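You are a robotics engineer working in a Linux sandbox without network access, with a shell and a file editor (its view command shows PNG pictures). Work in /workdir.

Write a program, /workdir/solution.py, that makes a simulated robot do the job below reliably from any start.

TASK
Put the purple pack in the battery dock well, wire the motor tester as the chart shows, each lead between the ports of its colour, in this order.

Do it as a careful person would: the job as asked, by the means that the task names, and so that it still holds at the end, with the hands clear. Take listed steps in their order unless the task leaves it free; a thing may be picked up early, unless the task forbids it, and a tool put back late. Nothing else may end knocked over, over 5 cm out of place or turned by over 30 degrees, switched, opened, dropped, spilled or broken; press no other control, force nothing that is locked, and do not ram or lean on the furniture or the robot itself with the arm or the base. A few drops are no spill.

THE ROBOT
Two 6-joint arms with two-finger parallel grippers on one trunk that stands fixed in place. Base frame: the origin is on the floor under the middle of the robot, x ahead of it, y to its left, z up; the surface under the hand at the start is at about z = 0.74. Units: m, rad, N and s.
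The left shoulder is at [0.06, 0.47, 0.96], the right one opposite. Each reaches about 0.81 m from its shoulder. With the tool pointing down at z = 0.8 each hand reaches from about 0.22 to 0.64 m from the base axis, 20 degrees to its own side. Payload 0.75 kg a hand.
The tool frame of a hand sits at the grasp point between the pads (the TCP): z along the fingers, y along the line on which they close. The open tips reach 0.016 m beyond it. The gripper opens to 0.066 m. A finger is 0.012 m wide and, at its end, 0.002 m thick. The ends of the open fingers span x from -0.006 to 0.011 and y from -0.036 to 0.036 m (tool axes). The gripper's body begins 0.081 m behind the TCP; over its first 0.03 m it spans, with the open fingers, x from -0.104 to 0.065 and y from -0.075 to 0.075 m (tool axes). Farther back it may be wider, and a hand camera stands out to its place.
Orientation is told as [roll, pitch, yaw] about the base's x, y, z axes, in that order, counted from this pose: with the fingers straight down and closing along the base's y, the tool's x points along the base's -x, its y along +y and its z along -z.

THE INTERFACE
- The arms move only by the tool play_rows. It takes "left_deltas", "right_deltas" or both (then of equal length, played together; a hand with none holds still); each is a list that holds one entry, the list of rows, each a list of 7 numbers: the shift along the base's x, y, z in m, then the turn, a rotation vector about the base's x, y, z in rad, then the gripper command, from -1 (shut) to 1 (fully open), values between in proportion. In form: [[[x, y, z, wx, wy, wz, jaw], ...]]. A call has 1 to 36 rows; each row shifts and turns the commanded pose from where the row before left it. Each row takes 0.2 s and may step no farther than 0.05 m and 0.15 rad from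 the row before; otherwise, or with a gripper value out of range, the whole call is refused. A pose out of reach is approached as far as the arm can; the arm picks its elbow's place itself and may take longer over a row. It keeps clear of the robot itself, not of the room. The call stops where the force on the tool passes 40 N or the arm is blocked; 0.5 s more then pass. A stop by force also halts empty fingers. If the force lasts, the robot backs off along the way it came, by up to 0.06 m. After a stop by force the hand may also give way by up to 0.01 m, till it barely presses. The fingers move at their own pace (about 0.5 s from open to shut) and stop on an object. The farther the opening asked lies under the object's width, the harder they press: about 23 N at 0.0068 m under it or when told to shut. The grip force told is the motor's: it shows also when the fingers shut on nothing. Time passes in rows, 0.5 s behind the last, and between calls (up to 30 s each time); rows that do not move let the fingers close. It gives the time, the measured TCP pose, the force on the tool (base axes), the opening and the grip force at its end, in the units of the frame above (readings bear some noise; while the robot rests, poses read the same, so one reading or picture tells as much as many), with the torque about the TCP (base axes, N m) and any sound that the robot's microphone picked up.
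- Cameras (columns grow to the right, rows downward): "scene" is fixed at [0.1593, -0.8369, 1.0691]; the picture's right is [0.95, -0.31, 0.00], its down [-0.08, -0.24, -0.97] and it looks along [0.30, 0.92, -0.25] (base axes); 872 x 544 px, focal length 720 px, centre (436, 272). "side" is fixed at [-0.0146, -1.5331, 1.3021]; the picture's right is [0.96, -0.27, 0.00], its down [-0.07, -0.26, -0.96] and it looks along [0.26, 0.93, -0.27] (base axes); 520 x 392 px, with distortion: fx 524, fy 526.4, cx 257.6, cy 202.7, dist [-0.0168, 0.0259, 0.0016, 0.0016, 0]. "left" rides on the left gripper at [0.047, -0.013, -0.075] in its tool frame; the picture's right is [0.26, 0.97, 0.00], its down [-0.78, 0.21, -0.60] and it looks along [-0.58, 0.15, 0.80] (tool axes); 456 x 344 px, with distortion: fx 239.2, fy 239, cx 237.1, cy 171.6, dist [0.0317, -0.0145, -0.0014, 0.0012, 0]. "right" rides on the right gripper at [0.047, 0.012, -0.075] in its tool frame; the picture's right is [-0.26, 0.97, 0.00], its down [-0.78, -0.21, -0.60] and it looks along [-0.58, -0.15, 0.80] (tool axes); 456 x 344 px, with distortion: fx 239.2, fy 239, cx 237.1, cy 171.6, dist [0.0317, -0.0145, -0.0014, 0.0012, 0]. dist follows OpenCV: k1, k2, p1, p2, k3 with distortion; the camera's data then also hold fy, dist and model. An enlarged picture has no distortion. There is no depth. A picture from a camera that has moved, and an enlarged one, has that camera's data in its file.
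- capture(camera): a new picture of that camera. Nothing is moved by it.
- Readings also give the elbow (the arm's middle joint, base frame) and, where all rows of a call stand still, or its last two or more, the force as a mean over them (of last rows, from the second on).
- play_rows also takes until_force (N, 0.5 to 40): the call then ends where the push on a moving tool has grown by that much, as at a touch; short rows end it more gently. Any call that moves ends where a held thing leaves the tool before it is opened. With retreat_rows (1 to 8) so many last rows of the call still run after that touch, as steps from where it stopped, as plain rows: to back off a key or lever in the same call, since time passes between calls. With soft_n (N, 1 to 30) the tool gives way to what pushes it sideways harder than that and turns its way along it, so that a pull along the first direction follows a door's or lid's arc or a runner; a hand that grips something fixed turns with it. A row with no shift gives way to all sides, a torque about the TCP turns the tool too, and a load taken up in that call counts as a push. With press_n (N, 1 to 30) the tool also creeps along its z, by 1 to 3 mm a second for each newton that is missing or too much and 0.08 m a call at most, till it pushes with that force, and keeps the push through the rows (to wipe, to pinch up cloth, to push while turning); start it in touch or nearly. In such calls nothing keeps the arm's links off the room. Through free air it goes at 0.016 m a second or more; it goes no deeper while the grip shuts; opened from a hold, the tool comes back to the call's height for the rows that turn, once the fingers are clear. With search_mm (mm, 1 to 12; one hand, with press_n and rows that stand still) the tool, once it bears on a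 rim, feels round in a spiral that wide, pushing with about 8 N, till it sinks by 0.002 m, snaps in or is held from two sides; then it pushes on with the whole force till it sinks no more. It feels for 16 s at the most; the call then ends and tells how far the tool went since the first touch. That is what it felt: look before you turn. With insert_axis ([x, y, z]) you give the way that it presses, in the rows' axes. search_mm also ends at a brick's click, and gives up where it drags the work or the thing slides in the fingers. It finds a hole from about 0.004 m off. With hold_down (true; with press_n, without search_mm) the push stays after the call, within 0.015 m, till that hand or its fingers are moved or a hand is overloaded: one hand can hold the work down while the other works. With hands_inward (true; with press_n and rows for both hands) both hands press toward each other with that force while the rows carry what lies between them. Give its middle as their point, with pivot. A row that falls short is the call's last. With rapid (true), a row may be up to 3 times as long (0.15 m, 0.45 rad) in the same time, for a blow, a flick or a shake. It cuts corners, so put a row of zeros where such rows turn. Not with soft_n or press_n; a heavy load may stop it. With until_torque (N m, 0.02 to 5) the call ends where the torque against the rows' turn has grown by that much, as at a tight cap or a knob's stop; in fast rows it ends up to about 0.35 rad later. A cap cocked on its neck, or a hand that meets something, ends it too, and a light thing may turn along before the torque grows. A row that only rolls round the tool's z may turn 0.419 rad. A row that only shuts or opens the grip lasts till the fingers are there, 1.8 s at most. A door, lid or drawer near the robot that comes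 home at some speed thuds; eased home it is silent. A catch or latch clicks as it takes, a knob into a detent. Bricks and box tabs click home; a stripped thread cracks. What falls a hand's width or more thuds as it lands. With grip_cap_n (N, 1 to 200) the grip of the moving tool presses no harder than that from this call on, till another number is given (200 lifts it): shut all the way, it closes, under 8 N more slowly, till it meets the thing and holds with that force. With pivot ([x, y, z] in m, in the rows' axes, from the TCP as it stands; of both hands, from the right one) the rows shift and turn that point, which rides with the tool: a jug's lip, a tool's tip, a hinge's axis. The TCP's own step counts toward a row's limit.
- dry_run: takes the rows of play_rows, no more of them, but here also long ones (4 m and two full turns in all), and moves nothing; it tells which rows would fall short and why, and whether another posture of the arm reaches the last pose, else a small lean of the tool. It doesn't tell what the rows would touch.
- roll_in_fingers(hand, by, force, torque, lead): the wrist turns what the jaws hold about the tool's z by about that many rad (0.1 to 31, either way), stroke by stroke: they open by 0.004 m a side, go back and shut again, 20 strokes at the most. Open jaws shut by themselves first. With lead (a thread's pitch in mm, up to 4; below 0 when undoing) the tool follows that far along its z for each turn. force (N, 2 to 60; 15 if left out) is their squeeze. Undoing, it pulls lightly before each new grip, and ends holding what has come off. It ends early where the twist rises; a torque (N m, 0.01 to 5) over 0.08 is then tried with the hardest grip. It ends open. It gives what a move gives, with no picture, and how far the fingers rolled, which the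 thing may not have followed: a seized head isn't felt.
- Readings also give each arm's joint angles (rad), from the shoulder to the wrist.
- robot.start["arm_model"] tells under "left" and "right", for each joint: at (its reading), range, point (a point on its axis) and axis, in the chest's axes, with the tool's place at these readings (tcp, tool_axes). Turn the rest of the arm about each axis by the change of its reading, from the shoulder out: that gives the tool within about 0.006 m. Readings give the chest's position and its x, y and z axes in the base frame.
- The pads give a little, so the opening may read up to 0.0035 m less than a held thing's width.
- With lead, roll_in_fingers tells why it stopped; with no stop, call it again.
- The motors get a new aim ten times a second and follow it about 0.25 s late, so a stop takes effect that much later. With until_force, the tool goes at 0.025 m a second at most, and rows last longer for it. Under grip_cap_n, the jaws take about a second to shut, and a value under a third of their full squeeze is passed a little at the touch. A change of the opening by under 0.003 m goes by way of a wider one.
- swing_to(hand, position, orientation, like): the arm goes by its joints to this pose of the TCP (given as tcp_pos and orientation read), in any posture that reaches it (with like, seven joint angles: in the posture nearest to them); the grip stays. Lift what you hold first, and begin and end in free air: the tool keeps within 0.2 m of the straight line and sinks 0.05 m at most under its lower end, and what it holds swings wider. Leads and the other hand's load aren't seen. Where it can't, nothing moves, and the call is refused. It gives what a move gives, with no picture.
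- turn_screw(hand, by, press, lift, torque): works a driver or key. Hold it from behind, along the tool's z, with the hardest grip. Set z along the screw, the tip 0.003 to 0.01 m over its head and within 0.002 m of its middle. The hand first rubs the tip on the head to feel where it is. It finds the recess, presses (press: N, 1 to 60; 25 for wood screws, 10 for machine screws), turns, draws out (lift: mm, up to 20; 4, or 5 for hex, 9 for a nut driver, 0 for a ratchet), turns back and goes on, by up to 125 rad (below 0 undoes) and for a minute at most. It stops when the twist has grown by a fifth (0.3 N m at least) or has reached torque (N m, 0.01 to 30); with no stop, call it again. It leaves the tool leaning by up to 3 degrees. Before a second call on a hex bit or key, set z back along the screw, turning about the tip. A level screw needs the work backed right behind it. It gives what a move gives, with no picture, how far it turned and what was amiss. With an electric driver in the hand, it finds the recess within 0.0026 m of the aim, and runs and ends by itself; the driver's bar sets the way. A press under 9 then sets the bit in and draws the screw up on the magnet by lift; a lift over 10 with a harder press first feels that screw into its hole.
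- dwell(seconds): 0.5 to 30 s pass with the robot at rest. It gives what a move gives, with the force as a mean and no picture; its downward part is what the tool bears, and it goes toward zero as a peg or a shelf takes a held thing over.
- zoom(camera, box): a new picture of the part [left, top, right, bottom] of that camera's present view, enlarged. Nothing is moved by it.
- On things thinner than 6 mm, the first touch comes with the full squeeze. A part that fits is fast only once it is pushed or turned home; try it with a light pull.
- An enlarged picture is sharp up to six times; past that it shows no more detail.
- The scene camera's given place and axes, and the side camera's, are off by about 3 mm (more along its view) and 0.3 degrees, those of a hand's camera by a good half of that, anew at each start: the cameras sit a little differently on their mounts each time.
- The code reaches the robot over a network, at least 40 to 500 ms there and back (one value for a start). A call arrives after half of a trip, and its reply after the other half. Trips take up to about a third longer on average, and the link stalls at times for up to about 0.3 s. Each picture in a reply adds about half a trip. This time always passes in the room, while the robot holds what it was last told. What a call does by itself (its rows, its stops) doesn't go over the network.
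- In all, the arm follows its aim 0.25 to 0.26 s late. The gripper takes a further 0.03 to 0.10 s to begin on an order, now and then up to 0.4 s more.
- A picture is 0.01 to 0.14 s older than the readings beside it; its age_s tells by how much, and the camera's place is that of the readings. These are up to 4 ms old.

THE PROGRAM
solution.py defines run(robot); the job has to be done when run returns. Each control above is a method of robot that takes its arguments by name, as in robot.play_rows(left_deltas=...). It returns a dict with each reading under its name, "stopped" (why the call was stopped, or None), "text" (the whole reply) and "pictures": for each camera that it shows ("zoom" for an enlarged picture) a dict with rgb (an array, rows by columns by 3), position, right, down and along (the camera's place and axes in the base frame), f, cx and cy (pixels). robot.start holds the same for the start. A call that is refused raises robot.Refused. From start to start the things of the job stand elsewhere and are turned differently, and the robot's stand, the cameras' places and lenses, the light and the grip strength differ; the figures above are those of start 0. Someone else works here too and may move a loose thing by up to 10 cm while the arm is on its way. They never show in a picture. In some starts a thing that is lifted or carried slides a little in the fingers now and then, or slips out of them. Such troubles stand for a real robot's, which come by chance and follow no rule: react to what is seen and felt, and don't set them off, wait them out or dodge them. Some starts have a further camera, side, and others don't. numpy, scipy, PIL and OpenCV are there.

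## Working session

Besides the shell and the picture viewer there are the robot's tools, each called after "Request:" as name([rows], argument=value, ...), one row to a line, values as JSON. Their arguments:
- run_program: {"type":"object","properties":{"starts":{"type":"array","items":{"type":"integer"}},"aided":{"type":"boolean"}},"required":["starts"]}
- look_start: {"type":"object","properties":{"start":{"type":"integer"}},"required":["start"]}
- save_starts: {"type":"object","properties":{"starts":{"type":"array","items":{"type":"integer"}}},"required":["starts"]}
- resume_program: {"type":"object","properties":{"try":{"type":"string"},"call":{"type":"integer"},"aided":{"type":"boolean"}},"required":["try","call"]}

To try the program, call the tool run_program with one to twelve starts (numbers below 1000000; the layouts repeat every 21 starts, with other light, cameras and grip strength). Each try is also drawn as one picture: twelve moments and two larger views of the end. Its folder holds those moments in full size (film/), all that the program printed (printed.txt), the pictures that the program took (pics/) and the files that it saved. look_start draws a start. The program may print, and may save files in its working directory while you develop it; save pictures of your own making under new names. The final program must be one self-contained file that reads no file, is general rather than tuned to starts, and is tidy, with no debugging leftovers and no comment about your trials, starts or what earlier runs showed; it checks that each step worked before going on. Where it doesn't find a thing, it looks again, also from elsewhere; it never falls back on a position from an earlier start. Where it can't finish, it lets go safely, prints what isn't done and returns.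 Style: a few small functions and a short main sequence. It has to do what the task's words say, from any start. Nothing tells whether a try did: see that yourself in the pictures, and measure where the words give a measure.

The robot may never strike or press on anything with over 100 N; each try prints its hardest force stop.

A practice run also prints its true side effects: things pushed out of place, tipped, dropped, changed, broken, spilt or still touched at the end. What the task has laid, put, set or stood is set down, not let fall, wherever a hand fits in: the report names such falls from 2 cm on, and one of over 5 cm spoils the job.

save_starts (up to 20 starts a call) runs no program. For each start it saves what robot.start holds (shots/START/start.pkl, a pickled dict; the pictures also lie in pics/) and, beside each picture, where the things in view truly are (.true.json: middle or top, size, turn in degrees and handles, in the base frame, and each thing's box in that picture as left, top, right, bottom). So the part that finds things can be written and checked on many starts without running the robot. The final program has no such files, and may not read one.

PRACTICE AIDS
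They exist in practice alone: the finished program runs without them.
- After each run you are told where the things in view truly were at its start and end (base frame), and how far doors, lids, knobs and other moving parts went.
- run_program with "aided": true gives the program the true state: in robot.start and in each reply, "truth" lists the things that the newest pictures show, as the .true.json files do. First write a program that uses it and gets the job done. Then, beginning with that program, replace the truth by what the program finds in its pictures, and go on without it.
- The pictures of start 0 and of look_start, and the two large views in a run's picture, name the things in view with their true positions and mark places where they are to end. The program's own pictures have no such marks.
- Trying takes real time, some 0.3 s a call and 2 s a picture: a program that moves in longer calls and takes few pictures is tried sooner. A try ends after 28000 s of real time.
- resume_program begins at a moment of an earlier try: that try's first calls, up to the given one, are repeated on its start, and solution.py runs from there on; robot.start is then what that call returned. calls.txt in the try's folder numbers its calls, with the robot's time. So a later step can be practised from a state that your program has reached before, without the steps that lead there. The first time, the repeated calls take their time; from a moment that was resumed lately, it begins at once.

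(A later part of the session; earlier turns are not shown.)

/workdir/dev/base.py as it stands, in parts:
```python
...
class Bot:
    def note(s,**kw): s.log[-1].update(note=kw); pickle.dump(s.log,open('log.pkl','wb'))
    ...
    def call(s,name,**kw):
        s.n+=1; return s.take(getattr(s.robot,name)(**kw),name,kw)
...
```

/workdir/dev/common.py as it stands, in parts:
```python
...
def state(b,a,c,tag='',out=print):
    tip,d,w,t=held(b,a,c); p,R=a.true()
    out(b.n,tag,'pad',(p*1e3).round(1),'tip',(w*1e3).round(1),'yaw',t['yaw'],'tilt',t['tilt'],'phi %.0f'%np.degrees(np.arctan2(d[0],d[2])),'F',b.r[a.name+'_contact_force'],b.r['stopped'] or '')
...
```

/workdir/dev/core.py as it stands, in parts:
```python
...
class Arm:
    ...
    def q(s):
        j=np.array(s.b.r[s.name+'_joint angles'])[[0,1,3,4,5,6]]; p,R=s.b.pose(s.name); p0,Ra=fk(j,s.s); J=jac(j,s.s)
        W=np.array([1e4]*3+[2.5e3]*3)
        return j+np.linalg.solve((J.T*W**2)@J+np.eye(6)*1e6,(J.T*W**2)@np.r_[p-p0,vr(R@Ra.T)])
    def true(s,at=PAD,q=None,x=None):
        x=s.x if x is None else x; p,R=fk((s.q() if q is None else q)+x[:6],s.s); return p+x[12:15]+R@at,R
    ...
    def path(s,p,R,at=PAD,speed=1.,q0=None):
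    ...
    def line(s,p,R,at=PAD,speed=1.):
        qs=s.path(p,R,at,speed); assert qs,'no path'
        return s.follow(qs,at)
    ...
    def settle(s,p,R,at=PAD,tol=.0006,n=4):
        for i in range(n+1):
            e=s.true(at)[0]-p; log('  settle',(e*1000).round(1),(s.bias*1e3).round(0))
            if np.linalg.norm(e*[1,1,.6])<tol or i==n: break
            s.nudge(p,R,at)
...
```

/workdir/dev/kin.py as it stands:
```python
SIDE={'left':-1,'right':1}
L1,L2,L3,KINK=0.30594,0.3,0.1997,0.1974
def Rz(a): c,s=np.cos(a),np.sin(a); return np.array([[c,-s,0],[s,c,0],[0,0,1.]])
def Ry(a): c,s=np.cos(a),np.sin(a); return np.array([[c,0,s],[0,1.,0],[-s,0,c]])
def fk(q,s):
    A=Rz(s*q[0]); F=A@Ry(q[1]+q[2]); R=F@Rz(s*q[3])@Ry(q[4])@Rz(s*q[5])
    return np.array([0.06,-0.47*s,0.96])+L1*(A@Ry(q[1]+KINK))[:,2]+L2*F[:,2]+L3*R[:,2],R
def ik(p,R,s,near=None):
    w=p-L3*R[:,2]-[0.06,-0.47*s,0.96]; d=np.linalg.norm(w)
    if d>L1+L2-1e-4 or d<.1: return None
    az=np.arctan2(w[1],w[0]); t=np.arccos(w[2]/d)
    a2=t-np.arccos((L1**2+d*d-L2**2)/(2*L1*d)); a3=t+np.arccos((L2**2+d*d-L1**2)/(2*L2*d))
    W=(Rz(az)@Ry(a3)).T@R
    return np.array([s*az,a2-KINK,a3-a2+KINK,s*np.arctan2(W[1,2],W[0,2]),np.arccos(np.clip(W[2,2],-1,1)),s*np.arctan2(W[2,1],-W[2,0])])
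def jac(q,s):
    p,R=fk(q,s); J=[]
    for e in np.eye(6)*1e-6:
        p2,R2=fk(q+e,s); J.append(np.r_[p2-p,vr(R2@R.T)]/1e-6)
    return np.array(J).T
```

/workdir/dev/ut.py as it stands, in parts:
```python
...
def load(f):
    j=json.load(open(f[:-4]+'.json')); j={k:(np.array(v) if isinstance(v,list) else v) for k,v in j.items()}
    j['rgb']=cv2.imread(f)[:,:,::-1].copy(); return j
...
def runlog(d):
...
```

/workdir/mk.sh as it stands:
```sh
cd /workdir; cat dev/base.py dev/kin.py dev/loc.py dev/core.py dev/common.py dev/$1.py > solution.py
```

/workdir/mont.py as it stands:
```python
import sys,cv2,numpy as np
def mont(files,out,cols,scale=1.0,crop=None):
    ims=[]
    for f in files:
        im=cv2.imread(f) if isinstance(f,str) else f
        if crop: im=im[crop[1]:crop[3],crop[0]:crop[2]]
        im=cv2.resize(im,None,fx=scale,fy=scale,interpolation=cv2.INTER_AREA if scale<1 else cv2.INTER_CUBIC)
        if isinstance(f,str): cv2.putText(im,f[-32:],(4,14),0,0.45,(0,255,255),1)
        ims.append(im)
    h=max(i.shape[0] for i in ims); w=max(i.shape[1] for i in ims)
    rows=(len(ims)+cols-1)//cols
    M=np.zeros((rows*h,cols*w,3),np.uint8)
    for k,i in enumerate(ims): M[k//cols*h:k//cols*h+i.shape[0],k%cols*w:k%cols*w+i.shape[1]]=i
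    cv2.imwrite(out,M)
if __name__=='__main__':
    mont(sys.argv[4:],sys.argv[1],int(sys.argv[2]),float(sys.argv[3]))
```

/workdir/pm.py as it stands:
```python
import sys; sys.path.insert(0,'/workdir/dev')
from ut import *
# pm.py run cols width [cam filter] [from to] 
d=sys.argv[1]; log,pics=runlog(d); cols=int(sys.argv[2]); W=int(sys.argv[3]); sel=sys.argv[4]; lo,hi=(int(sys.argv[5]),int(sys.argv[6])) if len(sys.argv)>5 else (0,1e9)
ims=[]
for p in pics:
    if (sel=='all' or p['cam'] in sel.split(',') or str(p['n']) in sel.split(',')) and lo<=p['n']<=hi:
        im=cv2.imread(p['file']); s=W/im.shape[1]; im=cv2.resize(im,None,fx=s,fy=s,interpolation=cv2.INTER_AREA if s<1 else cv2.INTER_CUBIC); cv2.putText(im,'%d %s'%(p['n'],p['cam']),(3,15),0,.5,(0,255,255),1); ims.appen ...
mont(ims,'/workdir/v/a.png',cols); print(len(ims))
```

```bash
cd /workdir; cat dev/core.py dev/common.py dev/ut.py
```

```text
LO=np.array([-3.0,-1.7,0.42,-2.9,0.2,-3.0]); HI=np.array([3.0,1.2,3.0,2.9,2.1,3.0])
STIFF=np.array([43,265,227,10.4,37.1,10.4])
PAD=np.array([.003,0,.0104]); DOWN=np.array([0,0,-1.])
def sag(q):
    hand=(Ry(q[1]+q[2])@Rz(q[3])@Ry(q[4]))[0,2]; fore=np.sin(q[1]+q[2])
    return np.array([0,-16*np.sin(q[1]+KINK)-11.5*fore-hand,-9*fore-2*hand,0,2*np.cos(q[3])*hand,0])/1000
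def slack(load): return np.array([4.5,6.4,8,3,3.5,5])/1000+[0,.3,0,0,0,0]*np.abs(load)
SIG=np.r_[[.01]*3,[.04]*3,[.0025]*3,[.003]*3,[.007]*3]
class Arm:
    def __init__(s,b,name):
        s.b,s.name,s.s=b,name,SIDE[name]; s.x=np.r_[np.zeros(12),-b.origin]; s.P=np.diag(SIG**2); s.jaw=1; s.cmd=s.q()+sag(s.q()); s.seen=s.q()
        s.bias=np.zeros(6); s.load=sag(s.q())
    def q(s):
        j=np.array(s.b.r[s.name+'_joint angles'])[[0,1,3,4,5,6]]; p,R=s.b.pose(s.name); p0,Ra=fk(j,s.s); J=jac(j,s.s)
        W=np.array([1e4]*3+[2.5e3]*3)
        return j+np.linalg.solve((J.T*W**2)@J+np.eye(6)*1e6,(J.T*W**2)@np.r_[p-p0,vr(R@Ra.T)])
    def true(s,at=PAD,q=None,x=None):
        x=s.x if x is None else x; p,R=fk((s.q() if q is None else q)+x[:6],s.s); return p+x[12:15]+R@at,R
    def solve(s,p,R,at=PAD):
        q=ik(p-R@at-s.x[12:15],R,s.s)
        if q is None: return None
        q=q-s.x[:6]; return q if ((q>LO)&(q<HI)).all() else None
    def jac(s,q,at):
        J=jac(q+s.x[:6],s.s); J[:3]+=np.cross(J[3:].T,s.true(at,q)[1]@at).T; return J
    def look(s,box=(0,0,456,344),loc=True):
        v=View(s.b.zoom(s.name,box)); q=s.q(); p,R=fk(q,s.s); c,Rc=R.T@(v.p-p),R.T@v.R
        def cam(x):
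            p,R=s.true(c+x[6:9],q,x); return p,R@rv(x[9:12])@Rc
        v.p,v.R=cam(s.x); pose=(v.p,v.R); v.score=0
        if loc:
            H=np.array([np.r_[(k:=cam(s.x+e))[0]-v.p,vr(k[1]@v.R.T)] for e in np.eye(15)*1e-6]).T/1e-6
            s.P[:6,:6]+=np.eye(6)*(.0012**2*min(np.abs(q-s.seen).max(),1)); s.seen=q
            N=np.diag([.0003]*3+[.001]*3)**2; S=H@s.P@H.T+N
            v.score,n=locate(v,MODEL,S*2,4)
            if v.score<25: v.p,v.R=pose; log('  weak',s.b.n,v.score)
            else:
                e=np.r_[v.p-pose[0],vr(v.R@pose[1].T)]; Si=np.linalg.inv(S); K=s.P@H.T@Si
                s.x=s.x+K@e; s.P=s.P-K@(S-np.linalg.inv(np.linalg.inv(v.cov+N)+Si))@K.T
                log('  loc',s.b.n,s.name,'%.0f/%d'%(v.score,n),(e*1000).round(1))
        s.b.note(p=v.p,R=v.R,f=v.f,c=v.c,tool=s.true(np.zeros(3)),score=v.score)
        return v
    def send(s,qs,rest=0,**kw):
        poses=[fk(q,s.s) for q in [s.cmd,*qs]]
        rows=[]
        for a,b in zip(poses,poses[1:]):
            d=np.r_[b[0]-a[0],vr(b[1]@a[1].T)]; n=int(max(np.linalg.norm(d[:3])/.049,np.linalg.norm(d[3:])/.149))+1
            rows+=[[*(d/n).tolist(),float(s.jaw)]]*n
        rows+=[[0,0,0,0,0,0,float(s.jaw)]]*rest
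        for i in range(0,len(rows),36):
            r=s.b.call('play_rows',**{s.name+'_deltas':[rows[i:i+36]]},**kw)
            ex={k:v for k,v in r.items() if not k.startswith(('left_','right_','chest','left joints','right joints','stops so')) and k not in('text','pictures','truth','t','stopped')}
            if ex: print(s.b.n,ex)
            if r['stopped']: s.cmd=s.q(); return False
        s.cmd=qs[-1] if len(qs) else s.cmd
        return True
    def swing(s,goal):
        q=goal+sag(goal)+np.sign(goal-s.q())*slack(sag(goal)); p,R=fk(q,s.s)
        s.b.call('swing_to',hand=s.name,position=p.tolist(),orientation=Rot.from_matrix(R@R0.T).as_euler('xyz').tolist(),like=np.insert(q,2,0).tolist())
        s.cmd,s.load,s.bias=q,sag(goal),np.zeros(6)
    def path(s,p,R,at=PAD,speed=1.,q0=None):
        q0=s.q() if q0 is None else q0; p0,Ra=s.true(at,q0); tilt=np.cross(Ra[:,2],R[:,2]); tilt*=np.arccos(min(Ra[:,2]@R[:,2],1))/(np.linalg.norm(tilt)+1e-12)
        twist=vr((rv(tilt)@Ra).T@R)[2]
        for spin in (twist,twist-2*np.pi*np.sign(twist)):
            n=int(max(np.linalg.norm(p-p0)/.035,np.hypot(np.linalg.norm(tilt),spin)/.125)/speed)+1
            ts=np.r_[.35,np.arange(1,n),n-.35,n]/n if n>1 else [1]; qs=[q0]
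            for t in ts:
                q=s.solve(p0+(p-p0)*t,rv(tilt*t)@Ra@Rz(spin*t),at)
                if q is None or np.abs(q-qs[-1]).max()>1: break
                qs.append(q)
            else: return qs
    def follow(s,qs,at=PAD,push=0):
        lag=s.cmd-qs[0]-s.load-s.bias; out=[]
        for a,b in zip(qs,qs[1:]):
            load=sag(b)+push*(DOWN@s.jac(b,at)[:3])/STIFF if push else sag(b)
            edge=np.sign(b-a)*slack(load); lag=np.where(np.abs(b-a)>1e-5,np.where(lag*edge<0,.8*edge,edge),lag); out.append(b+load+s.bias+lag)
        ok=s.send(out); q=s.q(); s.load=load; lag=s.cmd-q-load-s.bias; band=slack(load)
        if ok and not push:
            moved=(np.abs(q-qs[0])>1e-3)&((q-qs[0])*(qs[-1]-qs[-2])>0)
            s.bias=np.clip(s.bias+[.7,.7,.7,0,0,0]*(lag-np.where(moved,np.sign(q-qs[0])*band,np.clip(lag,-band,band))),-.008,.008)
        return ok
    def line(s,p,R,at=PAD,speed=1.):
        qs=s.path(p,R,at,speed); assert qs,'no path'
        return s.follow(qs,at)
    def nudge(s,p,R,at=PAD,push=0,lever=.04):
        q=s.q(); p0,Ra=s.true(at); W=np.array([1,1,1,lever,lever,lever]); J=s.jac(q,at)*W[:,None]; e=np.r_[p-p0,vr(R@Ra.T)]*W
        use=np.ones(6)
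        for _ in range(2):
            d=np.linalg.solve((J*use).T@(J*use)+np.eye(6)*.015**2,(J*use).T@e); use=np.abs(d)>8e-4
        return s.follow([q,q+d*use],at,push)
    def settle(s,p,R,at=PAD,tol=.0006,n=4):
        for i in range(n+1):
            e=s.true(at)[0]-p; log('  settle',(e*1000).round(1),(s.bias*1e3).round(0))
            if np.linalg.norm(e*[1,1,.6])<tol or i==n: break
            s.nudge(p,R,at)
    def grip(s,jaw,rest=1,**kw):
        s.jaw=jaw; s.send([],rest,**kw); return s.b.r[s.name+'_finger_gap']
    def go(s,p,R,at=PAD):
        q=s.solve(np.array(p),R,at); assert q is not None,'reach'
        s.swing(q)
MODEL=model(G)
np.set_printoptions(precision=4,suppress=True,linewidth=170,legacy='1.25')
def setup(robot,hands=('left','right')):
    b=Bot(robot); d=np.array([t for t in b.truth if 'dock' in t['name']][0]['top']); d[2]=0.74; b.origin=d
    arms={h:Arm(b,h) for h in('left','right')}
    for h,a in arms.items(): a.go([0.3,-a.s*0.33,1.12]-d,tool(0,0))
    for h in hands:
        a=arms[h]; g=-a.s
        for p,R in(([.36,g*.12,.95],tool(-g*10,-5)),([.38,g*.2,.86],tool(-g*90,-25)),([.44,g*.08,.88],tool(0,35)),([.42,g*.12,.86],tool(-g*60,30)),([.36,g*.2,.86],tool(g*30,-10))):
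            a.go(p-d,R); a.look()
        log(h,np.degrees(a.x[:6]),a.x[6:]*1e3); len(hands)>1 and a.go([0.3,g*0.33,1.12]-d,tool(0,0))
    return b,arms
def plugs(b,c): return [t for t in b.truth if t['name']==c+' plug']
TOTAL=dict(blue=.047,yellow=.047,orange=.047,white=.042,red=.042,black=.042)
def axis(t):
    y,k=np.radians([t['yaw'],t['tilt']]); return np.array([-np.sin(y)*np.sin(k),np.cos(y)*np.sin(k),-np.cos(k)])
def centre(b,a,t): return np.array(t['centre'])-b.origin
def held(b,a,c):
    p,R=a.true(np.zeros(3)); t=min(plugs(b,c),key=lambda t:np.linalg.norm(centre(b,a,t)-p)); d=axis(t); tip=centre(b,a,t)+d*TOTAL[c]/2
    return R.T@(tip-p),R.T@d,tip,t
def state(b,a,c,tag='',out=print):
    tip,d,w,t=held(b,a,c); p,R=a.true()
    out(b.n,tag,'pad',(p*1e3).round(1),'tip',(w*1e3).round(1),'yaw',t['yaw'],'tilt',t['tilt'],'phi %.0f'%np.degrees(np.arctan2(d[0],d[2])),'F',b.r[a.name+'_contact_force'],b.r['stopped'] or '')
def grab(b,a,c,t,lean,back=.014):
    d=axis(t); front=centre(b,a,t)+d*(TOTAL[c]/2-(TOTAL[c]-.033)); p=front-back*d; p[2]=.0058
    R=tool(np.degrees(np.arctan2(-d[1],-d[0])),lean)
    a.grip(-.15 if c=='white' else -.3); a.go(p+[0,0,.05],R); a.look(); a.line(p+[0,0,.012],R); a.look(); a.settle(p+[0,0,.006],R); a.nudge(p,R); log('at',((a.true()[0]-p)*1e3).round(1))
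    log('gap',a.grip(-1,grip_cap_n=200)); a.look(PLUGBOX); state(b,a,c,'grabbed'); a.line(p+[0,0,.08],R); return p,R
PLUGBOX=(150,35,310,205)
def pivot(b,a,c,e,goal=49,h=.013):
    R=tool(0,5); a.line(e+[-.04,0,.04],R); a.line(e+[-h,0,.012],R); a.look(); a.grip(-1,grip_cap_n=8); log('cap',b.r[a.name+'_grip_force'])
    for z in (3,0,-3,-5,-7,-9,-11,-13,-15):
        a.nudge(e+[-h,0,z/1e3],R,push=.001); state(b,a,c,z,log)
        tip,d,w,t=held(b,a,c)
        if np.arctan2(d[0],d[2])<np.radians(goal): break
    a.look(PLUGBOX,False); a.grip(-1,grip_cap_n=200); log('cap',b.r[a.name+'_grip_force']); a.line(a.true()[0]+[-.01,0,.002],R); a.line(e+[-.03,0,.05],R); a.look(PLUGBOX); state(b,a,c,'pivoted')
def press(b,a,c,port,tip,R):
    pad=a.true()[0]-a.true(tip)[0]+port
    for k in range(6):
        a.nudge(pad-[0,0,.003],R,push=1); state(b,a,c,'peck'); a.nudge(pad-[0,0,.005],R,push=2); state(b,a,c,'peck')
        if a.true()[0][2]<pad[2]-.0022: break
        b.scene(port+[0,0,.015],.06); a.look(PLUGBOX,False); a.nudge(pad+[0,0,.003],R); a.settle(pad+[0,0,.002],R)
    else: return False
    F=3
    for i in range(22):
        z=a.true()[0][2]; a.nudge(np.r_[pad[:2],z-.002],R,push=F); dz=z-a.true()[0][2]; state(b,a,c,'%.0fN'%F)
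        if 'heard' in b.r: break
        F=F+2.5 if dz<.001 else max(1,F-2) if dz>.003 else F
        if F>22: break
    a.nudge(np.r_[pad[:2],a.true()[0][2]-.001],R,push=F); state(b,a,c,'home')
    b.scene(port+[0,0,.015],.06); a.look(PLUGBOX,False); a.nudge(a.true()[0],R,push=1e-3); state(b,a,c,'unloaded',log); a.grip(-.3 if c=='white' else -.45); state(b,a,c,'open',log); a.line(a.true()[0]-R[:,2]*.04,R); state(b,a,c,'away'); a.look(); b.scene(port+[-.05,-.05,.015],.2)
    print(plugs(b,c)); return True
def above(b,a,c,port,head):
    tip,d,w,t=held(b,a,c); R=tool(head,np.degrees(np.arctan2(d[0],d[2]))); a.line(port+[-.02,0,.03],R,tip); a.line(port+[0,0,.012],R,tip); a.look(); tips=[held(b,a,c)[0]]
    for z in (9,6):
        a.nudge(port+[0,0,z/1e3],R,tip); tips.append(held(b,a,c)[0]); tip=np.mean(tips,0); state(b,a,c,z,log)
    a.settle(port+[0,0,.003],R,tip); a.look(PLUGBOX); b.scene(port+[0,0,.015],.06); state(b,a,c,'above'); return tip,R
def save(b,arms,**kw): pickle.dump((b.origin,{h:{k:v for k,v in a.__dict__.items() if k!='b'} for h,a in arms.items()},b.r,kw),open('state%d.pkl'%b.n,'wb')); print('saved',b.n)
import json,cv2,numpy as np,pickle,glob,os,sys
sys.path.insert(0,'/workdir')
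from mont import mont
from scipy.spatial.transform import Rotation as Rot
np.set_printoptions(precision=4,suppress=True,linewidth=170)
def load(f):
    j=json.load(open(f[:-4]+'.json')); j={k:(np.array(v) if isinstance(v,list) else v) for k,v in j.items()}
    j['rgb']=cv2.imread(f)[:,:,::-1].copy(); return j
def proj(c,P):
    d=np.asarray(P)-c['position']; z=d@c['along']
    return np.stack([c['cx']+c['f']*(d@c['right'])/z,c['cy']+c['f']*(d@c['down'])/z],-1)
def rect(c,o,x0,x1,y0,y1,z,res,ticks=0.01):
    xs=np.arange(x1,x0,-res); ys=np.arange(y1,y0,-res)
    P=np.stack(np.broadcast_arrays(xs[:,None]+o[0],ys[None]+o[1],z),-1)
    uv=proj(c,P).astype(np.float32)-0.5
    im=cv2.remap(c['rgb'][:,:,::-1].copy(),uv[...,0],uv[...,1],cv2.INTER_CUBIC)
    if ticks:
        for x in np.arange(np.ceil(x0/ticks)*ticks,x1,ticks):
            r=int(round((x1-x)/res)); cv2.putText(im,'%d'%round(x*1000),(0,r+4),0,0.4,(0,255,255),1)
            for y in np.arange(np.ceil(y0/ticks)*ticks,y1,ticks): cv2.circle(im,(int(round((y1-y)/res)),r),1,(255,255,0),-1)
        for y in np.arange(np.ceil(y0/ticks)*ticks,y1,ticks):
            cv2.putText(im,'%d'%round(y*1000),(int((y1-y)/res)-10,12),0,0.4,(0,255,255),1)
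    return im
def runlog(d):
    log=pickle.load(open(d+'/log.pkl','rb')); files=[f for f in sorted(glob.glob(d+'/pics/*.png'),key=lambda f:int(os.path.basename(f).split('_')[0])) if '/000_' not in f]
    pics=[]; last=log[0]; k=0
    for e in log[1:]:
        if 'left_tcp_pos' in e: last=e
        if e['call'] in('zoom','capture'):
            pics.append(dict(file=files[k],cam=e['kw']['camera'],n=e['n'],r=last,e=e)); k+=1
    return log,pics
```

View /workdir/start0/pics/000_scene.png

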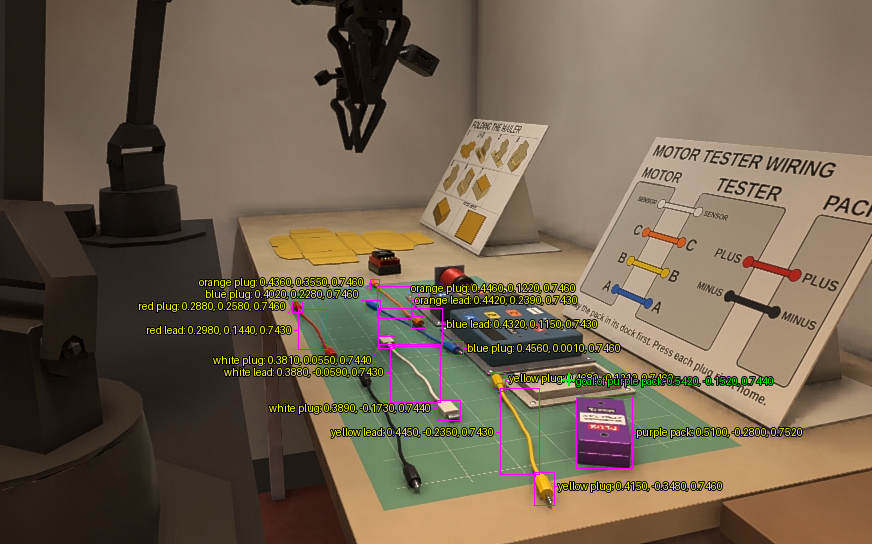

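```bash
cd /workdir; ls shots/0 shots/0/pics; python3 -c "
import json
j=json.load(open('shots/0/pics/000_scene.true.json'))
for t in (j if isinstance(j,list) else j['things']): print(t)
"; ls runs/010_start0 runs/004_start20 runs/003_start12; ls runs/004_start20/pics | wc -l; cat mont.py dev/e8.py dev/e7.py
```

```text
shots/0:
pics
start.pkl

shots/0/pics:
000_left.json
000_left.png
000_left.true.json
000_right.json
000_right.png
000_right.true.json
000_scene.json
000_scene.png
000_scene.true.json
000_side.json
000_side.png
000_side.true.json
{'name': 'purple pack', 'centre': [0.51, -0.28, 0.752], 'size': [0.047, 0.096, 0.025], 'yaw': 152.0, 'tilt': 0, 'foot_top_z': [0.74, 0.765], 'box': [576, 397, 632, 468]}
{'name': 'battery dock well', 'top': [0.542, -0.152, 0.744], 'size': [0.05, 0.099], 'yaw': -90.0}
{'name': 'blue lead', 'centre': [0.432, 0.115, 0.743], 'corners': [[0.407, 0.207, 0.745], [0.451, 0.022, 0.745], [0.451, 0.022, 0.745], [0.407, 0.207, 0.745]], 'top_z': 0.746, 'box': [378, 308, 442, 344]}
{'name': 'blue plug', 'centre': [0.402, 0.228, 0.746], 'size': [0.011, 0.011, 0.047], 'yaw': 13.0, 'tilt': 90, 'foot_top_z': [0.74, 0.751], 'box': [365, 300, 380, 311]}
{'name': 'blue plug', 'centre': [0.456, 0.001, 0.746], 'size': [0.011, 0.011, 0.047], 'yaw': -166.0, 'tilt': 90, 'foot_top_z': [0.74, 0.751], 'box': [441, 341, 463, 355]}
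{'name': 'yellow lead', 'centre': [0.445, -0.235, 0.743], 'corners': [[0.42, -0.327, 0.745], [0.42, -0.327, 0.745], [0.464, -0.142, 0.745], [0.464, -0.142, 0.745]], 'top_z': 0.746, 'box': [500, 388, 539, 474]}
{'name': 'yellow plug', 'centre': [0.468, -0.121, 0.746], 'size': [0.011, 0.011, 0.047], 'yaw': -13.0, 'tilt': 90, 'foot_top_z': [0.74, 0.751], 'box': [491, 373, 505, 391]}
{'name': 'yellow plug', 'centre': [0.415, -0.348, 0.746], 'size': [0.011, 0.011, 0.047], 'yaw': 167.0, 'tilt': 90, 'foot_top_z': [0.74, 0.751], 'box': [534, 472, 554, 505]}
{'name': 'orange lead', 'centre': [0.442, 0.239, 0.743], 'corners': [[0.436, 0.334, 0.745], [0.444, 0.144, 0.745], [0.444, 0.144, 0.745], [0.436, 0.334, 0.745]], 'top_z': 0.746, 'box': [377, 286, 411, 318]}
{'name': 'orange plug', 'centre': [0.436, 0.355, 0.746], 'size': [0.011, 0.011, 0.047], 'yaw': 1.0, 'tilt': 90, 'foot_top_z': [0.74, 0.751], 'box': [370, 279, 379, 289]}
{'name': 'orange plug', 'centre': [0.446, 0.122, 0.746], 'size': [0.011, 0.011, 0.047], 'yaw': -175.0, 'tilt': 90, 'foot_top_z': [0.74, 0.751], 'box': [411, 316, 425, 328]}
{'name': 'white lead', 'centre': [0.388, -0.059, 0.743], 'corners': [[0.382, 0.036, 0.744], [0.388, -0.154, 0.744], [0.388, -0.154, 0.744], [0.382, 0.036, 0.744]], 'top_z': 0.744, 'box': [390, 346, 440, 402]}
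{'name': 'white plug', 'centre': [0.381, 0.055, 0.744], 'size': [0.016, 0.009, 0.042], 'yaw': 2.0, 'tilt': 90, 'foot_top_z': [0.74, 0.749], 'box': [378, 336, 395, 348]}
{'name': 'white plug', 'centre': [0.389, -0.173, 0.744], 'size': [0.016, 0.009, 0.042], 'yaw': -178.0, 'tilt': 90, 'foot_top_z': [0.74, 0.749], 'box': [437, 400, 460, 420]}
{'name': 'red lead', 'centre': [0.298, 0.144, 0.743], 'corners': [[0.289, 0.238, 0.745], [0.3, 0.049, 0.745], [0.3, 0.049, 0.745], [0.289, 0.238, 0.745]], 'top_z': 0.746, 'box': [298, 309, 327, 349]}
{'name': 'red plug', 'centre': [0.288, 0.258, 0.746], 'size': [0.011, 0.011, 0.042], 'yaw': 3.0, 'tilt': 90, 'foot_top_z': [0.74, 0.751], 'box': [292, 301, 302, 312]}
runs/003_start12:
calls.txt
film
film.png
log.pkl
pics
printed.txt
solution.py

runs/004_start20:
calls.txt
film
film.png
log.pkl
pics
printed.txt
solution.py

runs/010_start0:
calls.txt
film
film.png
log.pkl
log.txt
pics
printed.txt
solution.py
state52.pkl
state84.pkl
8
import sys,cv2,numpy as np
def mont(files,out,cols,scale=1.0,crop=None):
    ims=[]
    for f in files:
        im=cv2.imread(f) if isinstance(f,str) else f
        if crop: im=im[crop[1]:crop[3],crop[0]:crop[2]]
        im=cv2.resize(im,None,fx=scale,fy=scale,interpolation=cv2.INTER_AREA if scale<1 else cv2.INTER_CUBIC)
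        if isinstance(f,str): cv2.putText(im,f[-32:],(4,14),0,0.45,(0,255,255),1)
        ims.append(im)
    h=max(i.shape[0] for i in ims); w=max(i.shape[1] for i in ims)
    rows=(len(ims)+cols-1)//cols
    M=np.zeros((rows*h,cols*w,3),np.uint8)
    for k,i in enumerate(ims): M[k//cols*h:k//cols*h+i.shape[0],k%cols*w:k%cols*w+i.shape[1]]=i
    cv2.imwrite(out,M)
if __name__=='__main__':
    mont(sys.argv[4:],sys.argv[1],int(sys.argv[2]),float(sys.argv[3]))
def run(robot):
    b,arms=setup(robot,['left']); a=arms['left']
    for c,port,head,y in (('white',[.048,.282,.034],0,.295),('red',[.018,.092,.034],-10,.15)):
        b.cap('scene'); port=np.array(port)
        grab(b,a,c,plugs(b,c)[0],0)
        pivot(b,a,c,np.array([-.063,y,.034]))
        tip,R=above(b,a,c,port,head); save(b,arms,tip=tip,R=R)
        press(b,a,c,port,tip,R); a.line(a.true()[0]+[-.08,0,.06],R); save(b,arms)
def run(robot):
    b=Bot(robot); b.origin=np.zeros(3); a=Arm(b,'left'); a.jaw=-1
    a.go([.494,.13,.86],tool(-5,50)); a.send([],1); a.send([],1)
    D=np.array([[0,-26,18,0,0,0],[0,26,-18,0,0,0],[0,0,0,20,0,0],[0,0,0,0,12,0],[0,0,0,-20,-12,0],[12,5,0,0,0,0]])/1e3
    for d in D:
        a.send([a.cmd+d]); a.send([],1); a.send([a.cmd+[0,1e-4,0,0,0,0]]); a.send([],4)
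    for d in D: a.send([a.cmd+d],3); a.send([],1)
    for d in D: a.send([a.cmd+d*k/4 for k in(1,2,3,4)]); a.send([],1)
    for j in (4,3,2,1):
        for k in range(7): a.send([a.cmd+np.eye(6)[j]*.0025])
    b.note()
```

```bash
cd /workdir; python3 pm.py runs/010_start0 4 400 all; python3 - <<'E'
import sys; sys.path.insert(0,'dev')
from ut import *
log,pics=runlog('runs/010_start0')
for p in pics: print(p['n'],p['cam'],p['e']['kw'].get('box'),[t['name'] for t in p['e'].get('truth',[])][-4:],len(p['e'].get('truth',[])))
E
```

```text
27
4 left [0.0, 0.0, 456.0, 344.0] ['white plug', 'white plug', 'red lead', 'red plug'] 16
6 left [0.0, 0.0, 456.0, 344.0] ['white plug', 'white plug', 'red lead', 'red plug'] 16
8 left [0.0, 0.0, 456.0, 344.0] ['white plug', 'white plug', 'red lead', 'red plug'] 16
10 left [0.0, 0.0, 456.0, 344.0] ['white plug', 'white plug', 'red lead', 'red plug'] 16
12 left [0.0, 0.0, 456.0, 344.0] ['white plug', 'white plug', 'red lead', 'red plug'] 16
13 scene None ['white plug', 'white plug', 'red lead', 'red plug'] 16
16 left [0.0, 0.0, 456.0, 344.0] ['white plug', 'white plug', 'red lead', 'red plug'] 16
18 left [0.0, 0.0, 456.0, 344.0] ['white plug', 'white plug', 'red lead', 'red plug'] 16
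22 left [150.0, 35.0, 310.0, 205.0] ['white plug', 'white plug', 'red lead', 'red plug'] 16
26 left [0.0, 0.0, 456.0, 344.0] ['white plug', 'white plug', 'red lead', 'red plug'] 16
37 left [150.0, 35.0, 310.0, 205.0] ['white plug', 'white plug', 'red lead', 'red plug'] 16
41 left [150.0, 35.0, 310.0, 205.0] ['white plug', 'white plug', 'red lead', 'red plug'] 16
44 left [0.0, 0.0, 456.0, 344.0] ['white plug', 'white plug', 'red lead', 'red plug'] 16
51 left [150.0, 35.0, 310.0, 205.0] ['white plug', 'white plug', 'red lead', 'red plug'] 16
52 scene [468.51762649358847, 253.20185142667717, 547.8273469976884, 302.37387813921913] ['white plug', 'white plug', 'red lead', 'red plug'] 16
55 scene [468.51762649358847, 253.20185142667717, 547.8273469976884, 302.37387813921913] ['white plug', 'white plug', 'red lead', 'red plug'] 16
56 left [150.0, 35.0, 310.0, 205.0] ['white plug', 'white plug', 'red lead', 'red plug'] 16
61 scene [468.51762649358847, 253.20185142667717, 547.8273469976884, 302.37387813921913] ['white plug', 'white plug', 'red lead', 'red plug'] 16
62 left [150.0, 35.0, 310.0, 205.0] ['white plug', 'white plug', 'red lead', 'red plug'] 16
77 scene [468.51762649358847, 253.20185142667717, 547.8273469976884, 302.37387813921913] ['white plug', 'white plug', 'red lead', 'red plug'] 16
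78 left [150.0, 35.0, 310.0, 205.0] ['white plug', 'white plug', 'red lead', 'red plug'] 16
82 left [0.0, 0.0, 456.0, 344.0] ['white plug', 'white plug', 'red lead', 'red plug'] 16
83 scene [350.0178229789163, 202.31846552523075, 630.0808698384819, 375.9575545781614] ['white plug', 'white plug', 'red lead', 'red plug'] 16
85 scene None ['white plug', 'white plug', 'red lead', 'red plug'] 16
88 left [0.0, 0.0, 456.0, 344.0] ['white plug', 'white plug', 'red lead', 'red plug'] 16
90 left [0.0, 0.0, 456.0, 344.0] ['white plug', 'white plug', 'red lead', 'red plug'] 16
97 left [150.0, 35.0, 310.0, 205.0] ['white plug', 'white plug', 'red lead', 'red plug'] 16
```

View /workdir/v/a.png

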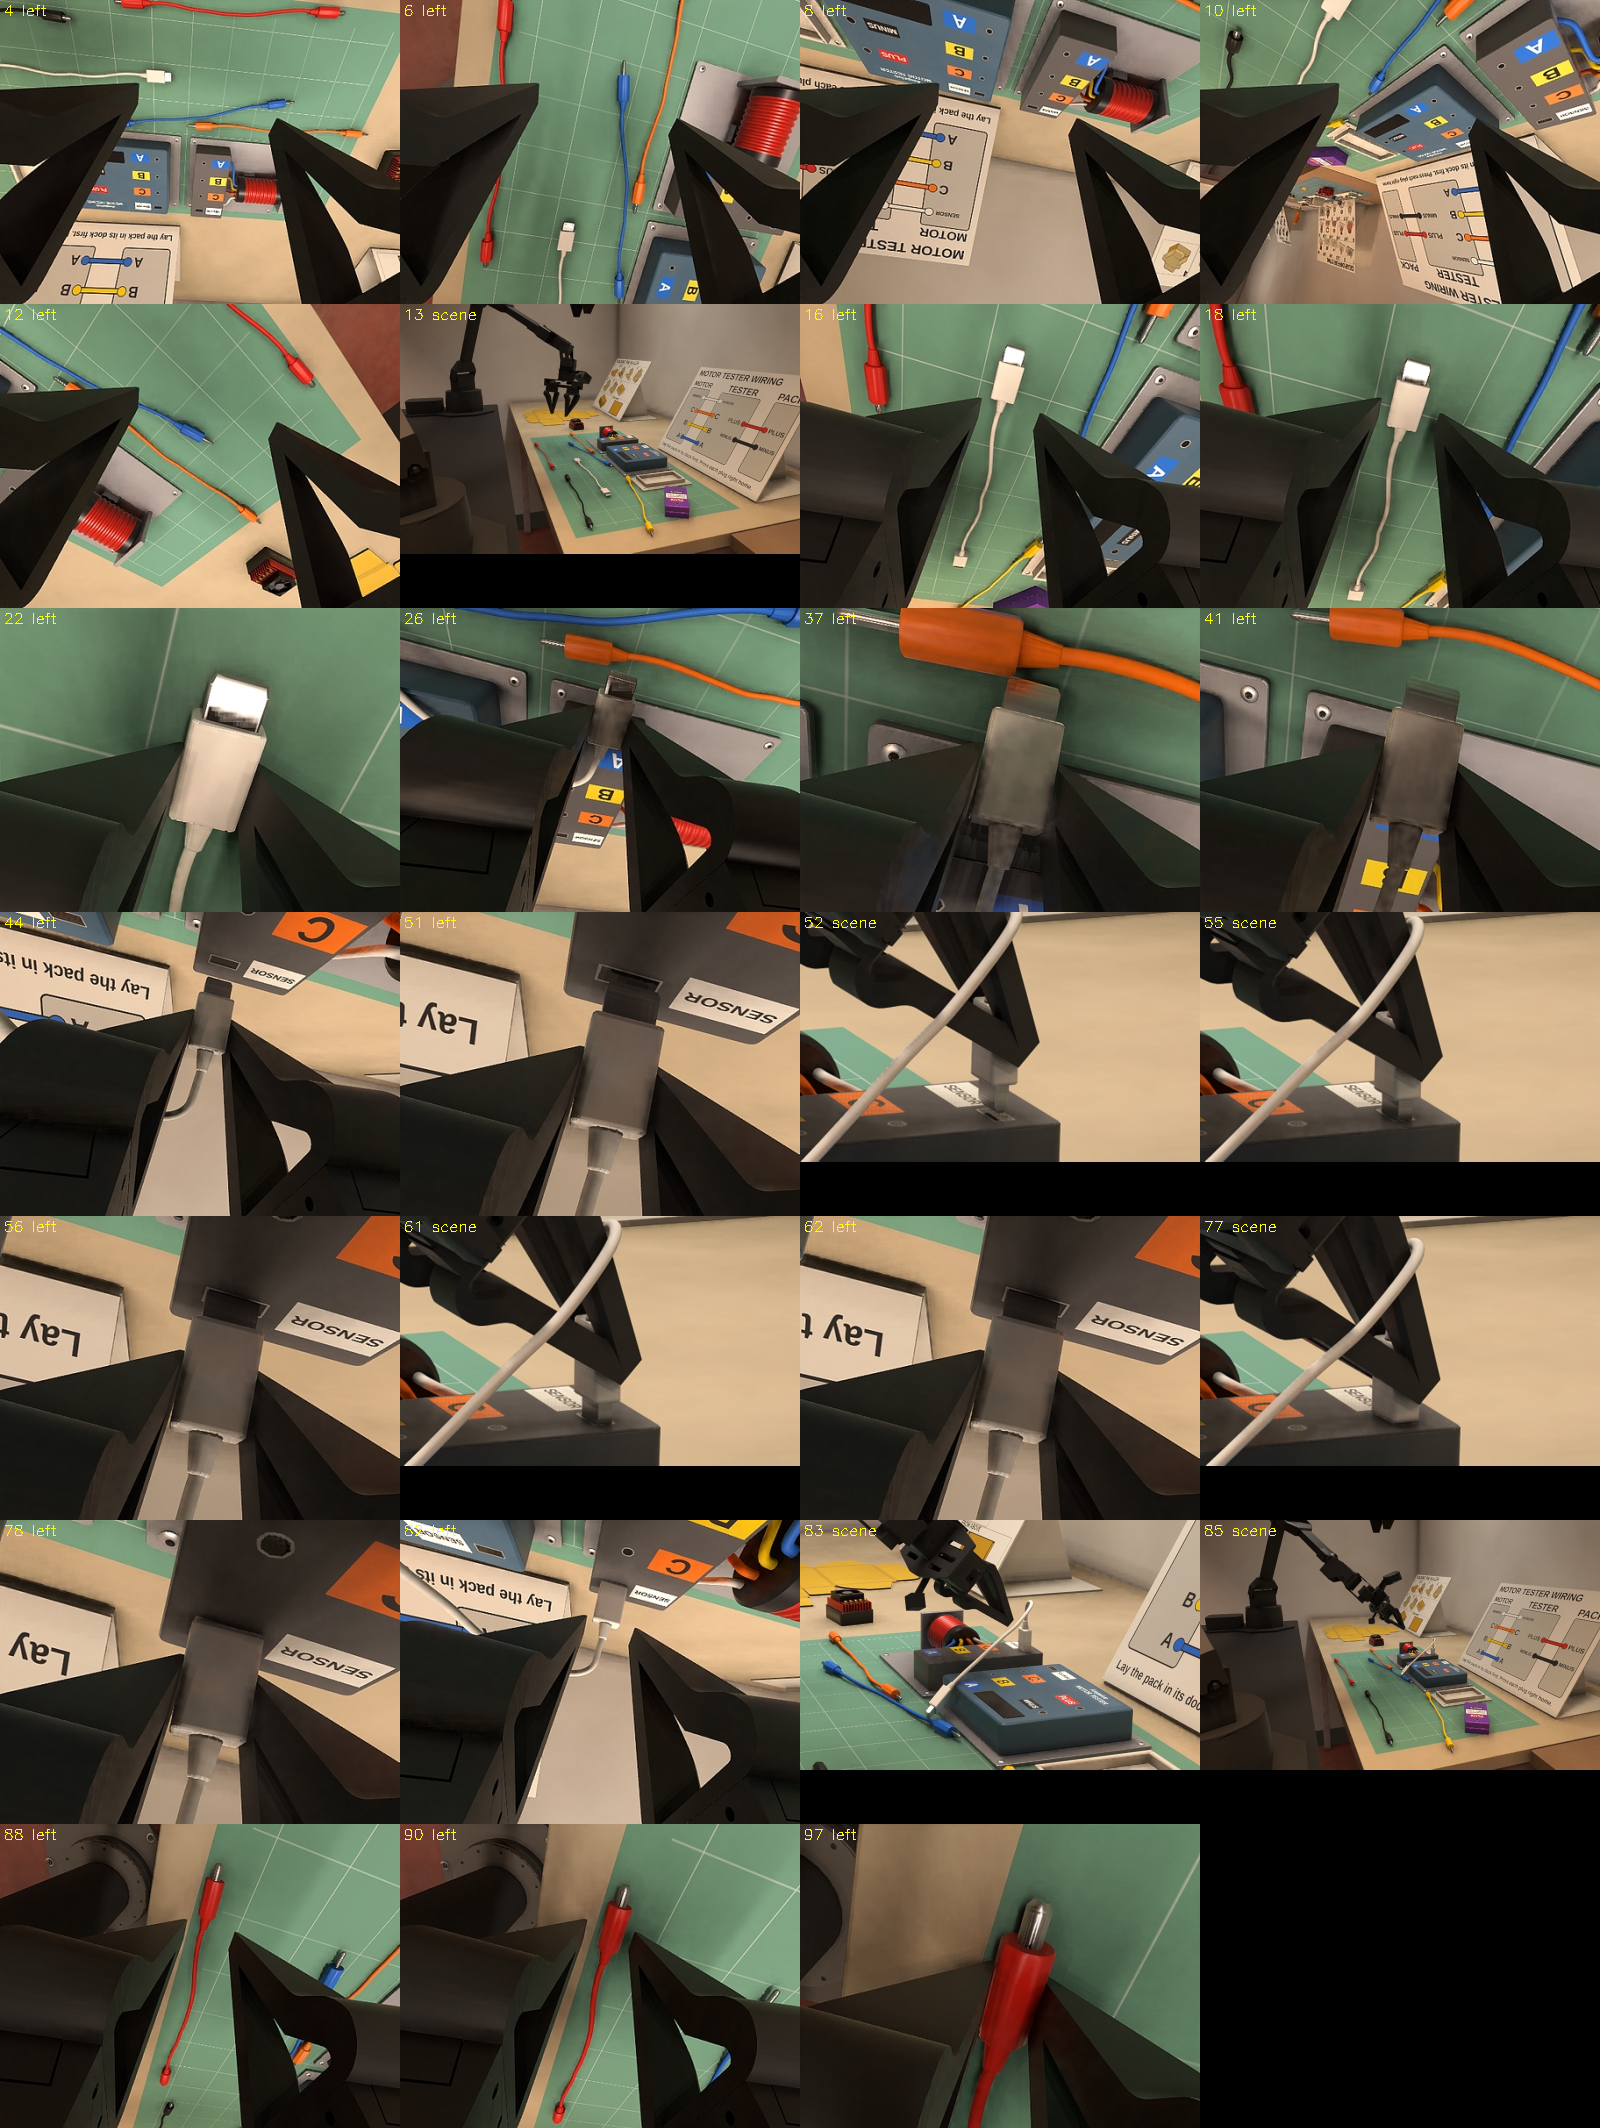

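```bash
cd /workdir; cat dev/e4.py dev/e5.py dev/e6.py; ls runs/00[5689]*/ ; tail -30 runs/008_start0/printed.txt; grep -l search_mm runs/*/solution.py; grep -n search_mm runs/*/solution.py | cut -c1-260
```

```text
def run(robot):
    b,arms=setup(robot,['left']); a=arms['left']; c='blue'; o=b.origin
    grab(b,a,c,plugs(b,c)[0],-10)
    R=tool(0,5); e=o+[-.063,.295,.034]
    a.go(e+[-.05,0,.04]-R@PAD,R); a.line(e+[-.011,0,.02]-R@PAD,R); a.look(); a.line(e+[-.011,0,.012]-R@PAD,R); b.scene(e,.06); state(b,a,c)
    for z in (6,3,0,-3,-6):
        a.line(e+[-.011,0,z/1e3]-R@PAD,R); b.scene(e,.06); state(b,a,c,z)
        tip,d,w,t=held(b,a,c)
        if np.arctan2(d[0],d[2])<np.radians(48): break
    a.line(e+[-.025,0,.0]-R@PAD,R); a.line(e+[-.03,0,.06]-R@PAD,R); a.look(PLUGBOX,False); tip,d,w,t=held(b,a,c)
    R=tool(-30,np.degrees(np.arctan2(d[0],d[2]))); port=o+[-.048,.282,.034]
    a.go(port+[-.04,0,.03]-R@tip,R); a.line(port+[0,0,.012]-R@tip,R); a.look(); state(b,a,c,'above'); tip,d,w,t=held(b,a,c)
    for z in (8,5,3,1.5):
        a.line(port+[0,0,z/1e3]-R@tip,R); state(b,a,c,z)
    a.look(PLUGBOX,False); b.scene(port+[0,0,.015],.06); print('ARM',list(a.x),list(a.cmd),list(tip),b.n)
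    for z in (-1,-3,-6,-9,-12,-15,-18):
        a.line(port+[0,0,z/1e3]-R@tip,R); state(b,a,c,z); print(b.r['text'].split('chest axes')[1].split('\n')[1:3] if 0 else '',end='')
        if z in(-3,-9,-18): b.scene(port+[0,0,.015],.06)
    a.look(PLUGBOX,False)
    r=a.play([],5,press_n=12,insert_axis=[0,0,-1]); state(b,a,c,'press'); b.scene(port+[0,0,.015],.06); print(r['text'][-400:])
def swing(b,a,q):
    p,R=fk(q,a.s); o=Rot.from_matrix(R@R0.T).as_euler('xyz')
    t=b.r['t']; b.call('swing_to',hand=a.name,position=list(map(float,p)),orientation=list(map(float,o)),like=[float(v) for v in (q[0],q[1],0,*q[2:])]); a.cmd=q.copy(); print('swing %.1f s'%(b.r['t']-t),((a.q()-q)*1e3).round(1))
def run(robot):
    b=Bot(robot); a=Arm(b,'left'); a.jaw=-1; rec=[]
    def to(q,tag):
        a.play([q]); rec.append((tag,a.cmd.copy(),a.q(),b.r['left_contact_force'],b.r['left_wrist_torque'],b.r['chest axes'],b.r['stopped']))
    for p,R in (([.3,.3,.95],tool(0,0)),([.45,.1,.85],tool(0,0)),([.58,.02,.86],tool(0,47)),([.5,.2,.86],tool(-40,55)),([.45,.3,.86],tool(10,45)),([.3,.2,.8],tool(-90,-20)),([.35,-.1,.82],tool(-90,40))):
        q=ikn(np.array(p),R,-1,a.q()); swing(b,a,q)
        for k in (.035,0,-.035,0): to(q+k*np.array([1,-1,1,1,1,1]),'free')
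    for p,R in (([.44,.33,.757],tool(0,0)),([.40,.02,.757],tool(-10,40))):
        p=np.array(p); q=ikn(p+[0,0,.06],R,-1,a.q()); swing(b,a,q)
        for z in (.03,.012,.008,.004,0,-.004,-.008): q=ikn(p+[0,0,z],R,-1,q); to(q,'press')
        for j in range(6):
            for k in (.015,.03,0,-.02,0): to(q+np.eye(6)[j]*k*(.5 if j in(1,2) else 1),'j%d'%j)
        for z in (-.004,0,.004,.008,.012,.03,.06): q=ikn(p+[0,0,z],R,-1,q); to(q,'lift')
    pickle.dump(rec,open('rec.pkl','wb'))
def run(robot):
    b,arms=setup(robot,['left']); a=arms['left']; c='blue'
    grab(b,a,c,plugs(b,c)[0],-10)
    pivot(b,a,c,np.array([-.063,.295,.034]))
    port=np.array([-.048,.282,.034]); tip,R=above(b,a,c,port,-5); save(b,arms,tip=tip,R=R)
    pad=a.true()[0]-a.true(tip)[0]+port; F=0
    for i in range(22):
        z=a.true()[0][2]; a.nudge(np.r_[pad[:2],z-.002],R,push=F+1e-3); dz=z-a.true()[0][2]; state(b,a,c,'%.0fN'%F)
        F=F+2 if dz<.001 else max(0,F-2) if dz>.003 else F
        if F>26: break
    b.scene(port+[0,0,.015],.06); a.look(PLUGBOX,False); a.nudge(a.true()[0],R,push=1e-3); state(b,a,c,'unloaded'); a.grip(-.5); state(b,a,c,'open'); a.line(a.true()[0]-R[:,2]*.04,R); state(b,a,c,'away'); a.look(); b.scene(port+[0,-.05,.015],.2)
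    print(plugs(b,c)); save(b,arms)
runs/005_start0/:
calls.txt
film
film.png
log.pkl
pics
printed.txt
solution.py

runs/006_start0/:
calls.txt
film
film.png
log.pkl
pics
printed.txt
solution.py

runs/008_start0/:
calls.txt
film
film.png
log.pkl
log.txt
pics
printed.txt
solution.py
state52.pkl

runs/009_start0/:
calls.txt
film
film.png
log.pkl
pics
printed.txt
solution.py
69 18N pad [-46.4 283.3  47.9] tip [-50.2 283.1  20.5] yaw 87.0 tilt 3 phi 50 F [5.9, -0.7, 23.0] 
70 20N pad [-46.3 283.2  47.5] tip [-50.2 283.   20.5] yaw 88.0 tilt 3 phi 50 F [6.5, -0.7, 26.6] 
71 22N pad [-46.9 283.5  46.8] tip [-50.2 283.   20.5] yaw 88.0 tilt 3 phi 49 F [7.0, -0.8, 26.4] 
72 24N pad [-47.2 283.6  46.2] tip [-50.6 283.1  20.6] yaw 88.0 tilt 4 phi 50 F [9.9, -1.7, 27.9] 
73 26N pad [-48.7 283.7  42.9] tip [-50.6 283.   20.6] yaw 89.0 tilt 4 phi 49 F [7.3, -0.3, 30.9] 
74 24N pad [-48.6 283.7  42.9] tip [-50.6 283.   20.6] yaw 89.0 tilt 4 phi 48 F [6.3, 1.6, 31.5] 
Traceback (most recent call last):
  File "solution.py", line 333, in run
    b.scene(port+[0,0,.015],.06); a.look(PLUGBOX,False); a.nudge(a.true()[0],R,push=1e-3); state(b,a,c,'unloaded'); a.grip(-.5); state(b,a,c,'open'); a.line(a.true()[0]-R[:,2]*.04,R); state(b,a,c,'away'); a.look(); b.scene(port+[0,-.05,.015],.2)
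                                                         ~~~~~~~^^^^^^^^^^^^^^^^^^^^^^^^^
  File "solution.py", line 270, in nudge
    return s.follow([q,q+d*use],at,push)
           ~~~~~~~~^^^^^^^^^^^^^^^^^^^^^
  File "solution.py", line 257, in follow
    ok=s.send(out); q=s.q(); s.load=load; lag=s.cmd-q-load-s.bias; band=slack(load)
  File "solution.py", line 231, in send
    r=s.b.call('play_rows',**{s.name+'_deltas':[rows[i:i+36]]},**kw)
  File "solution.py", line 25, in call
    s.n+=1; return s.take(getattr(s.robot,name)(**kw),name,kw)
                          ~~~~~~~~~~~~~~~~~~~~~^^^^^^
Refused: row 1 steps farther than a row can; nothing moved
```

```bash
cd /workdir; cat >> dev/common.py <<'E'
def restore(robot,f):
    b=Bot(robot); b.origin,st,b.r,kw=pickle.load(open('/workdir/runs/'+f,'rb')); arms={}
    for h,d in st.items(): arms[h]=Arm(b,h); arms[h].__dict__.update(d)
    return b,arms,kw
E
cat > dev/e9.py <<'E'
def run(robot):
    b,arms,kw=restore(robot,'008_start0/state52.pkl'); a=arms['left']; c='blue'; tip,R=kw['tip'],kw['R']; port=np.array([-.048,.282,.034])
    for off in ((3,0),(-3,0),(0,3),(0,-3),(-2.5,2.5),(4.5,0)):
        goal=port+[off[0]/1e3,off[1]/1e3,.002]
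        a.line(goal+[0,0,.012],R,tip); a.settle(goal,R,tip); state(b,a,c,off); t=b.r['t']
        r=b.call('play_rows',left_deltas=[[[0,0,0,0,0,0,-1.]]*3],press_n=6,search_mm=5,insert_axis=[0,0,-1])
        print('%.1f s'%(b.r['t']-t),{k:v for k,v in r.items() if not k.startswith(('left_','right_','chest','left joints','right joints','stops so')) and k not in('text','pictures','truth','t')}); state(b,a,c,'after')
        a.cmd=a.q(); a.line(a.true()[0]+[0,0,.02],R)
    b.note()
E
sh mk.sh e9
```

```text
(no output)
```

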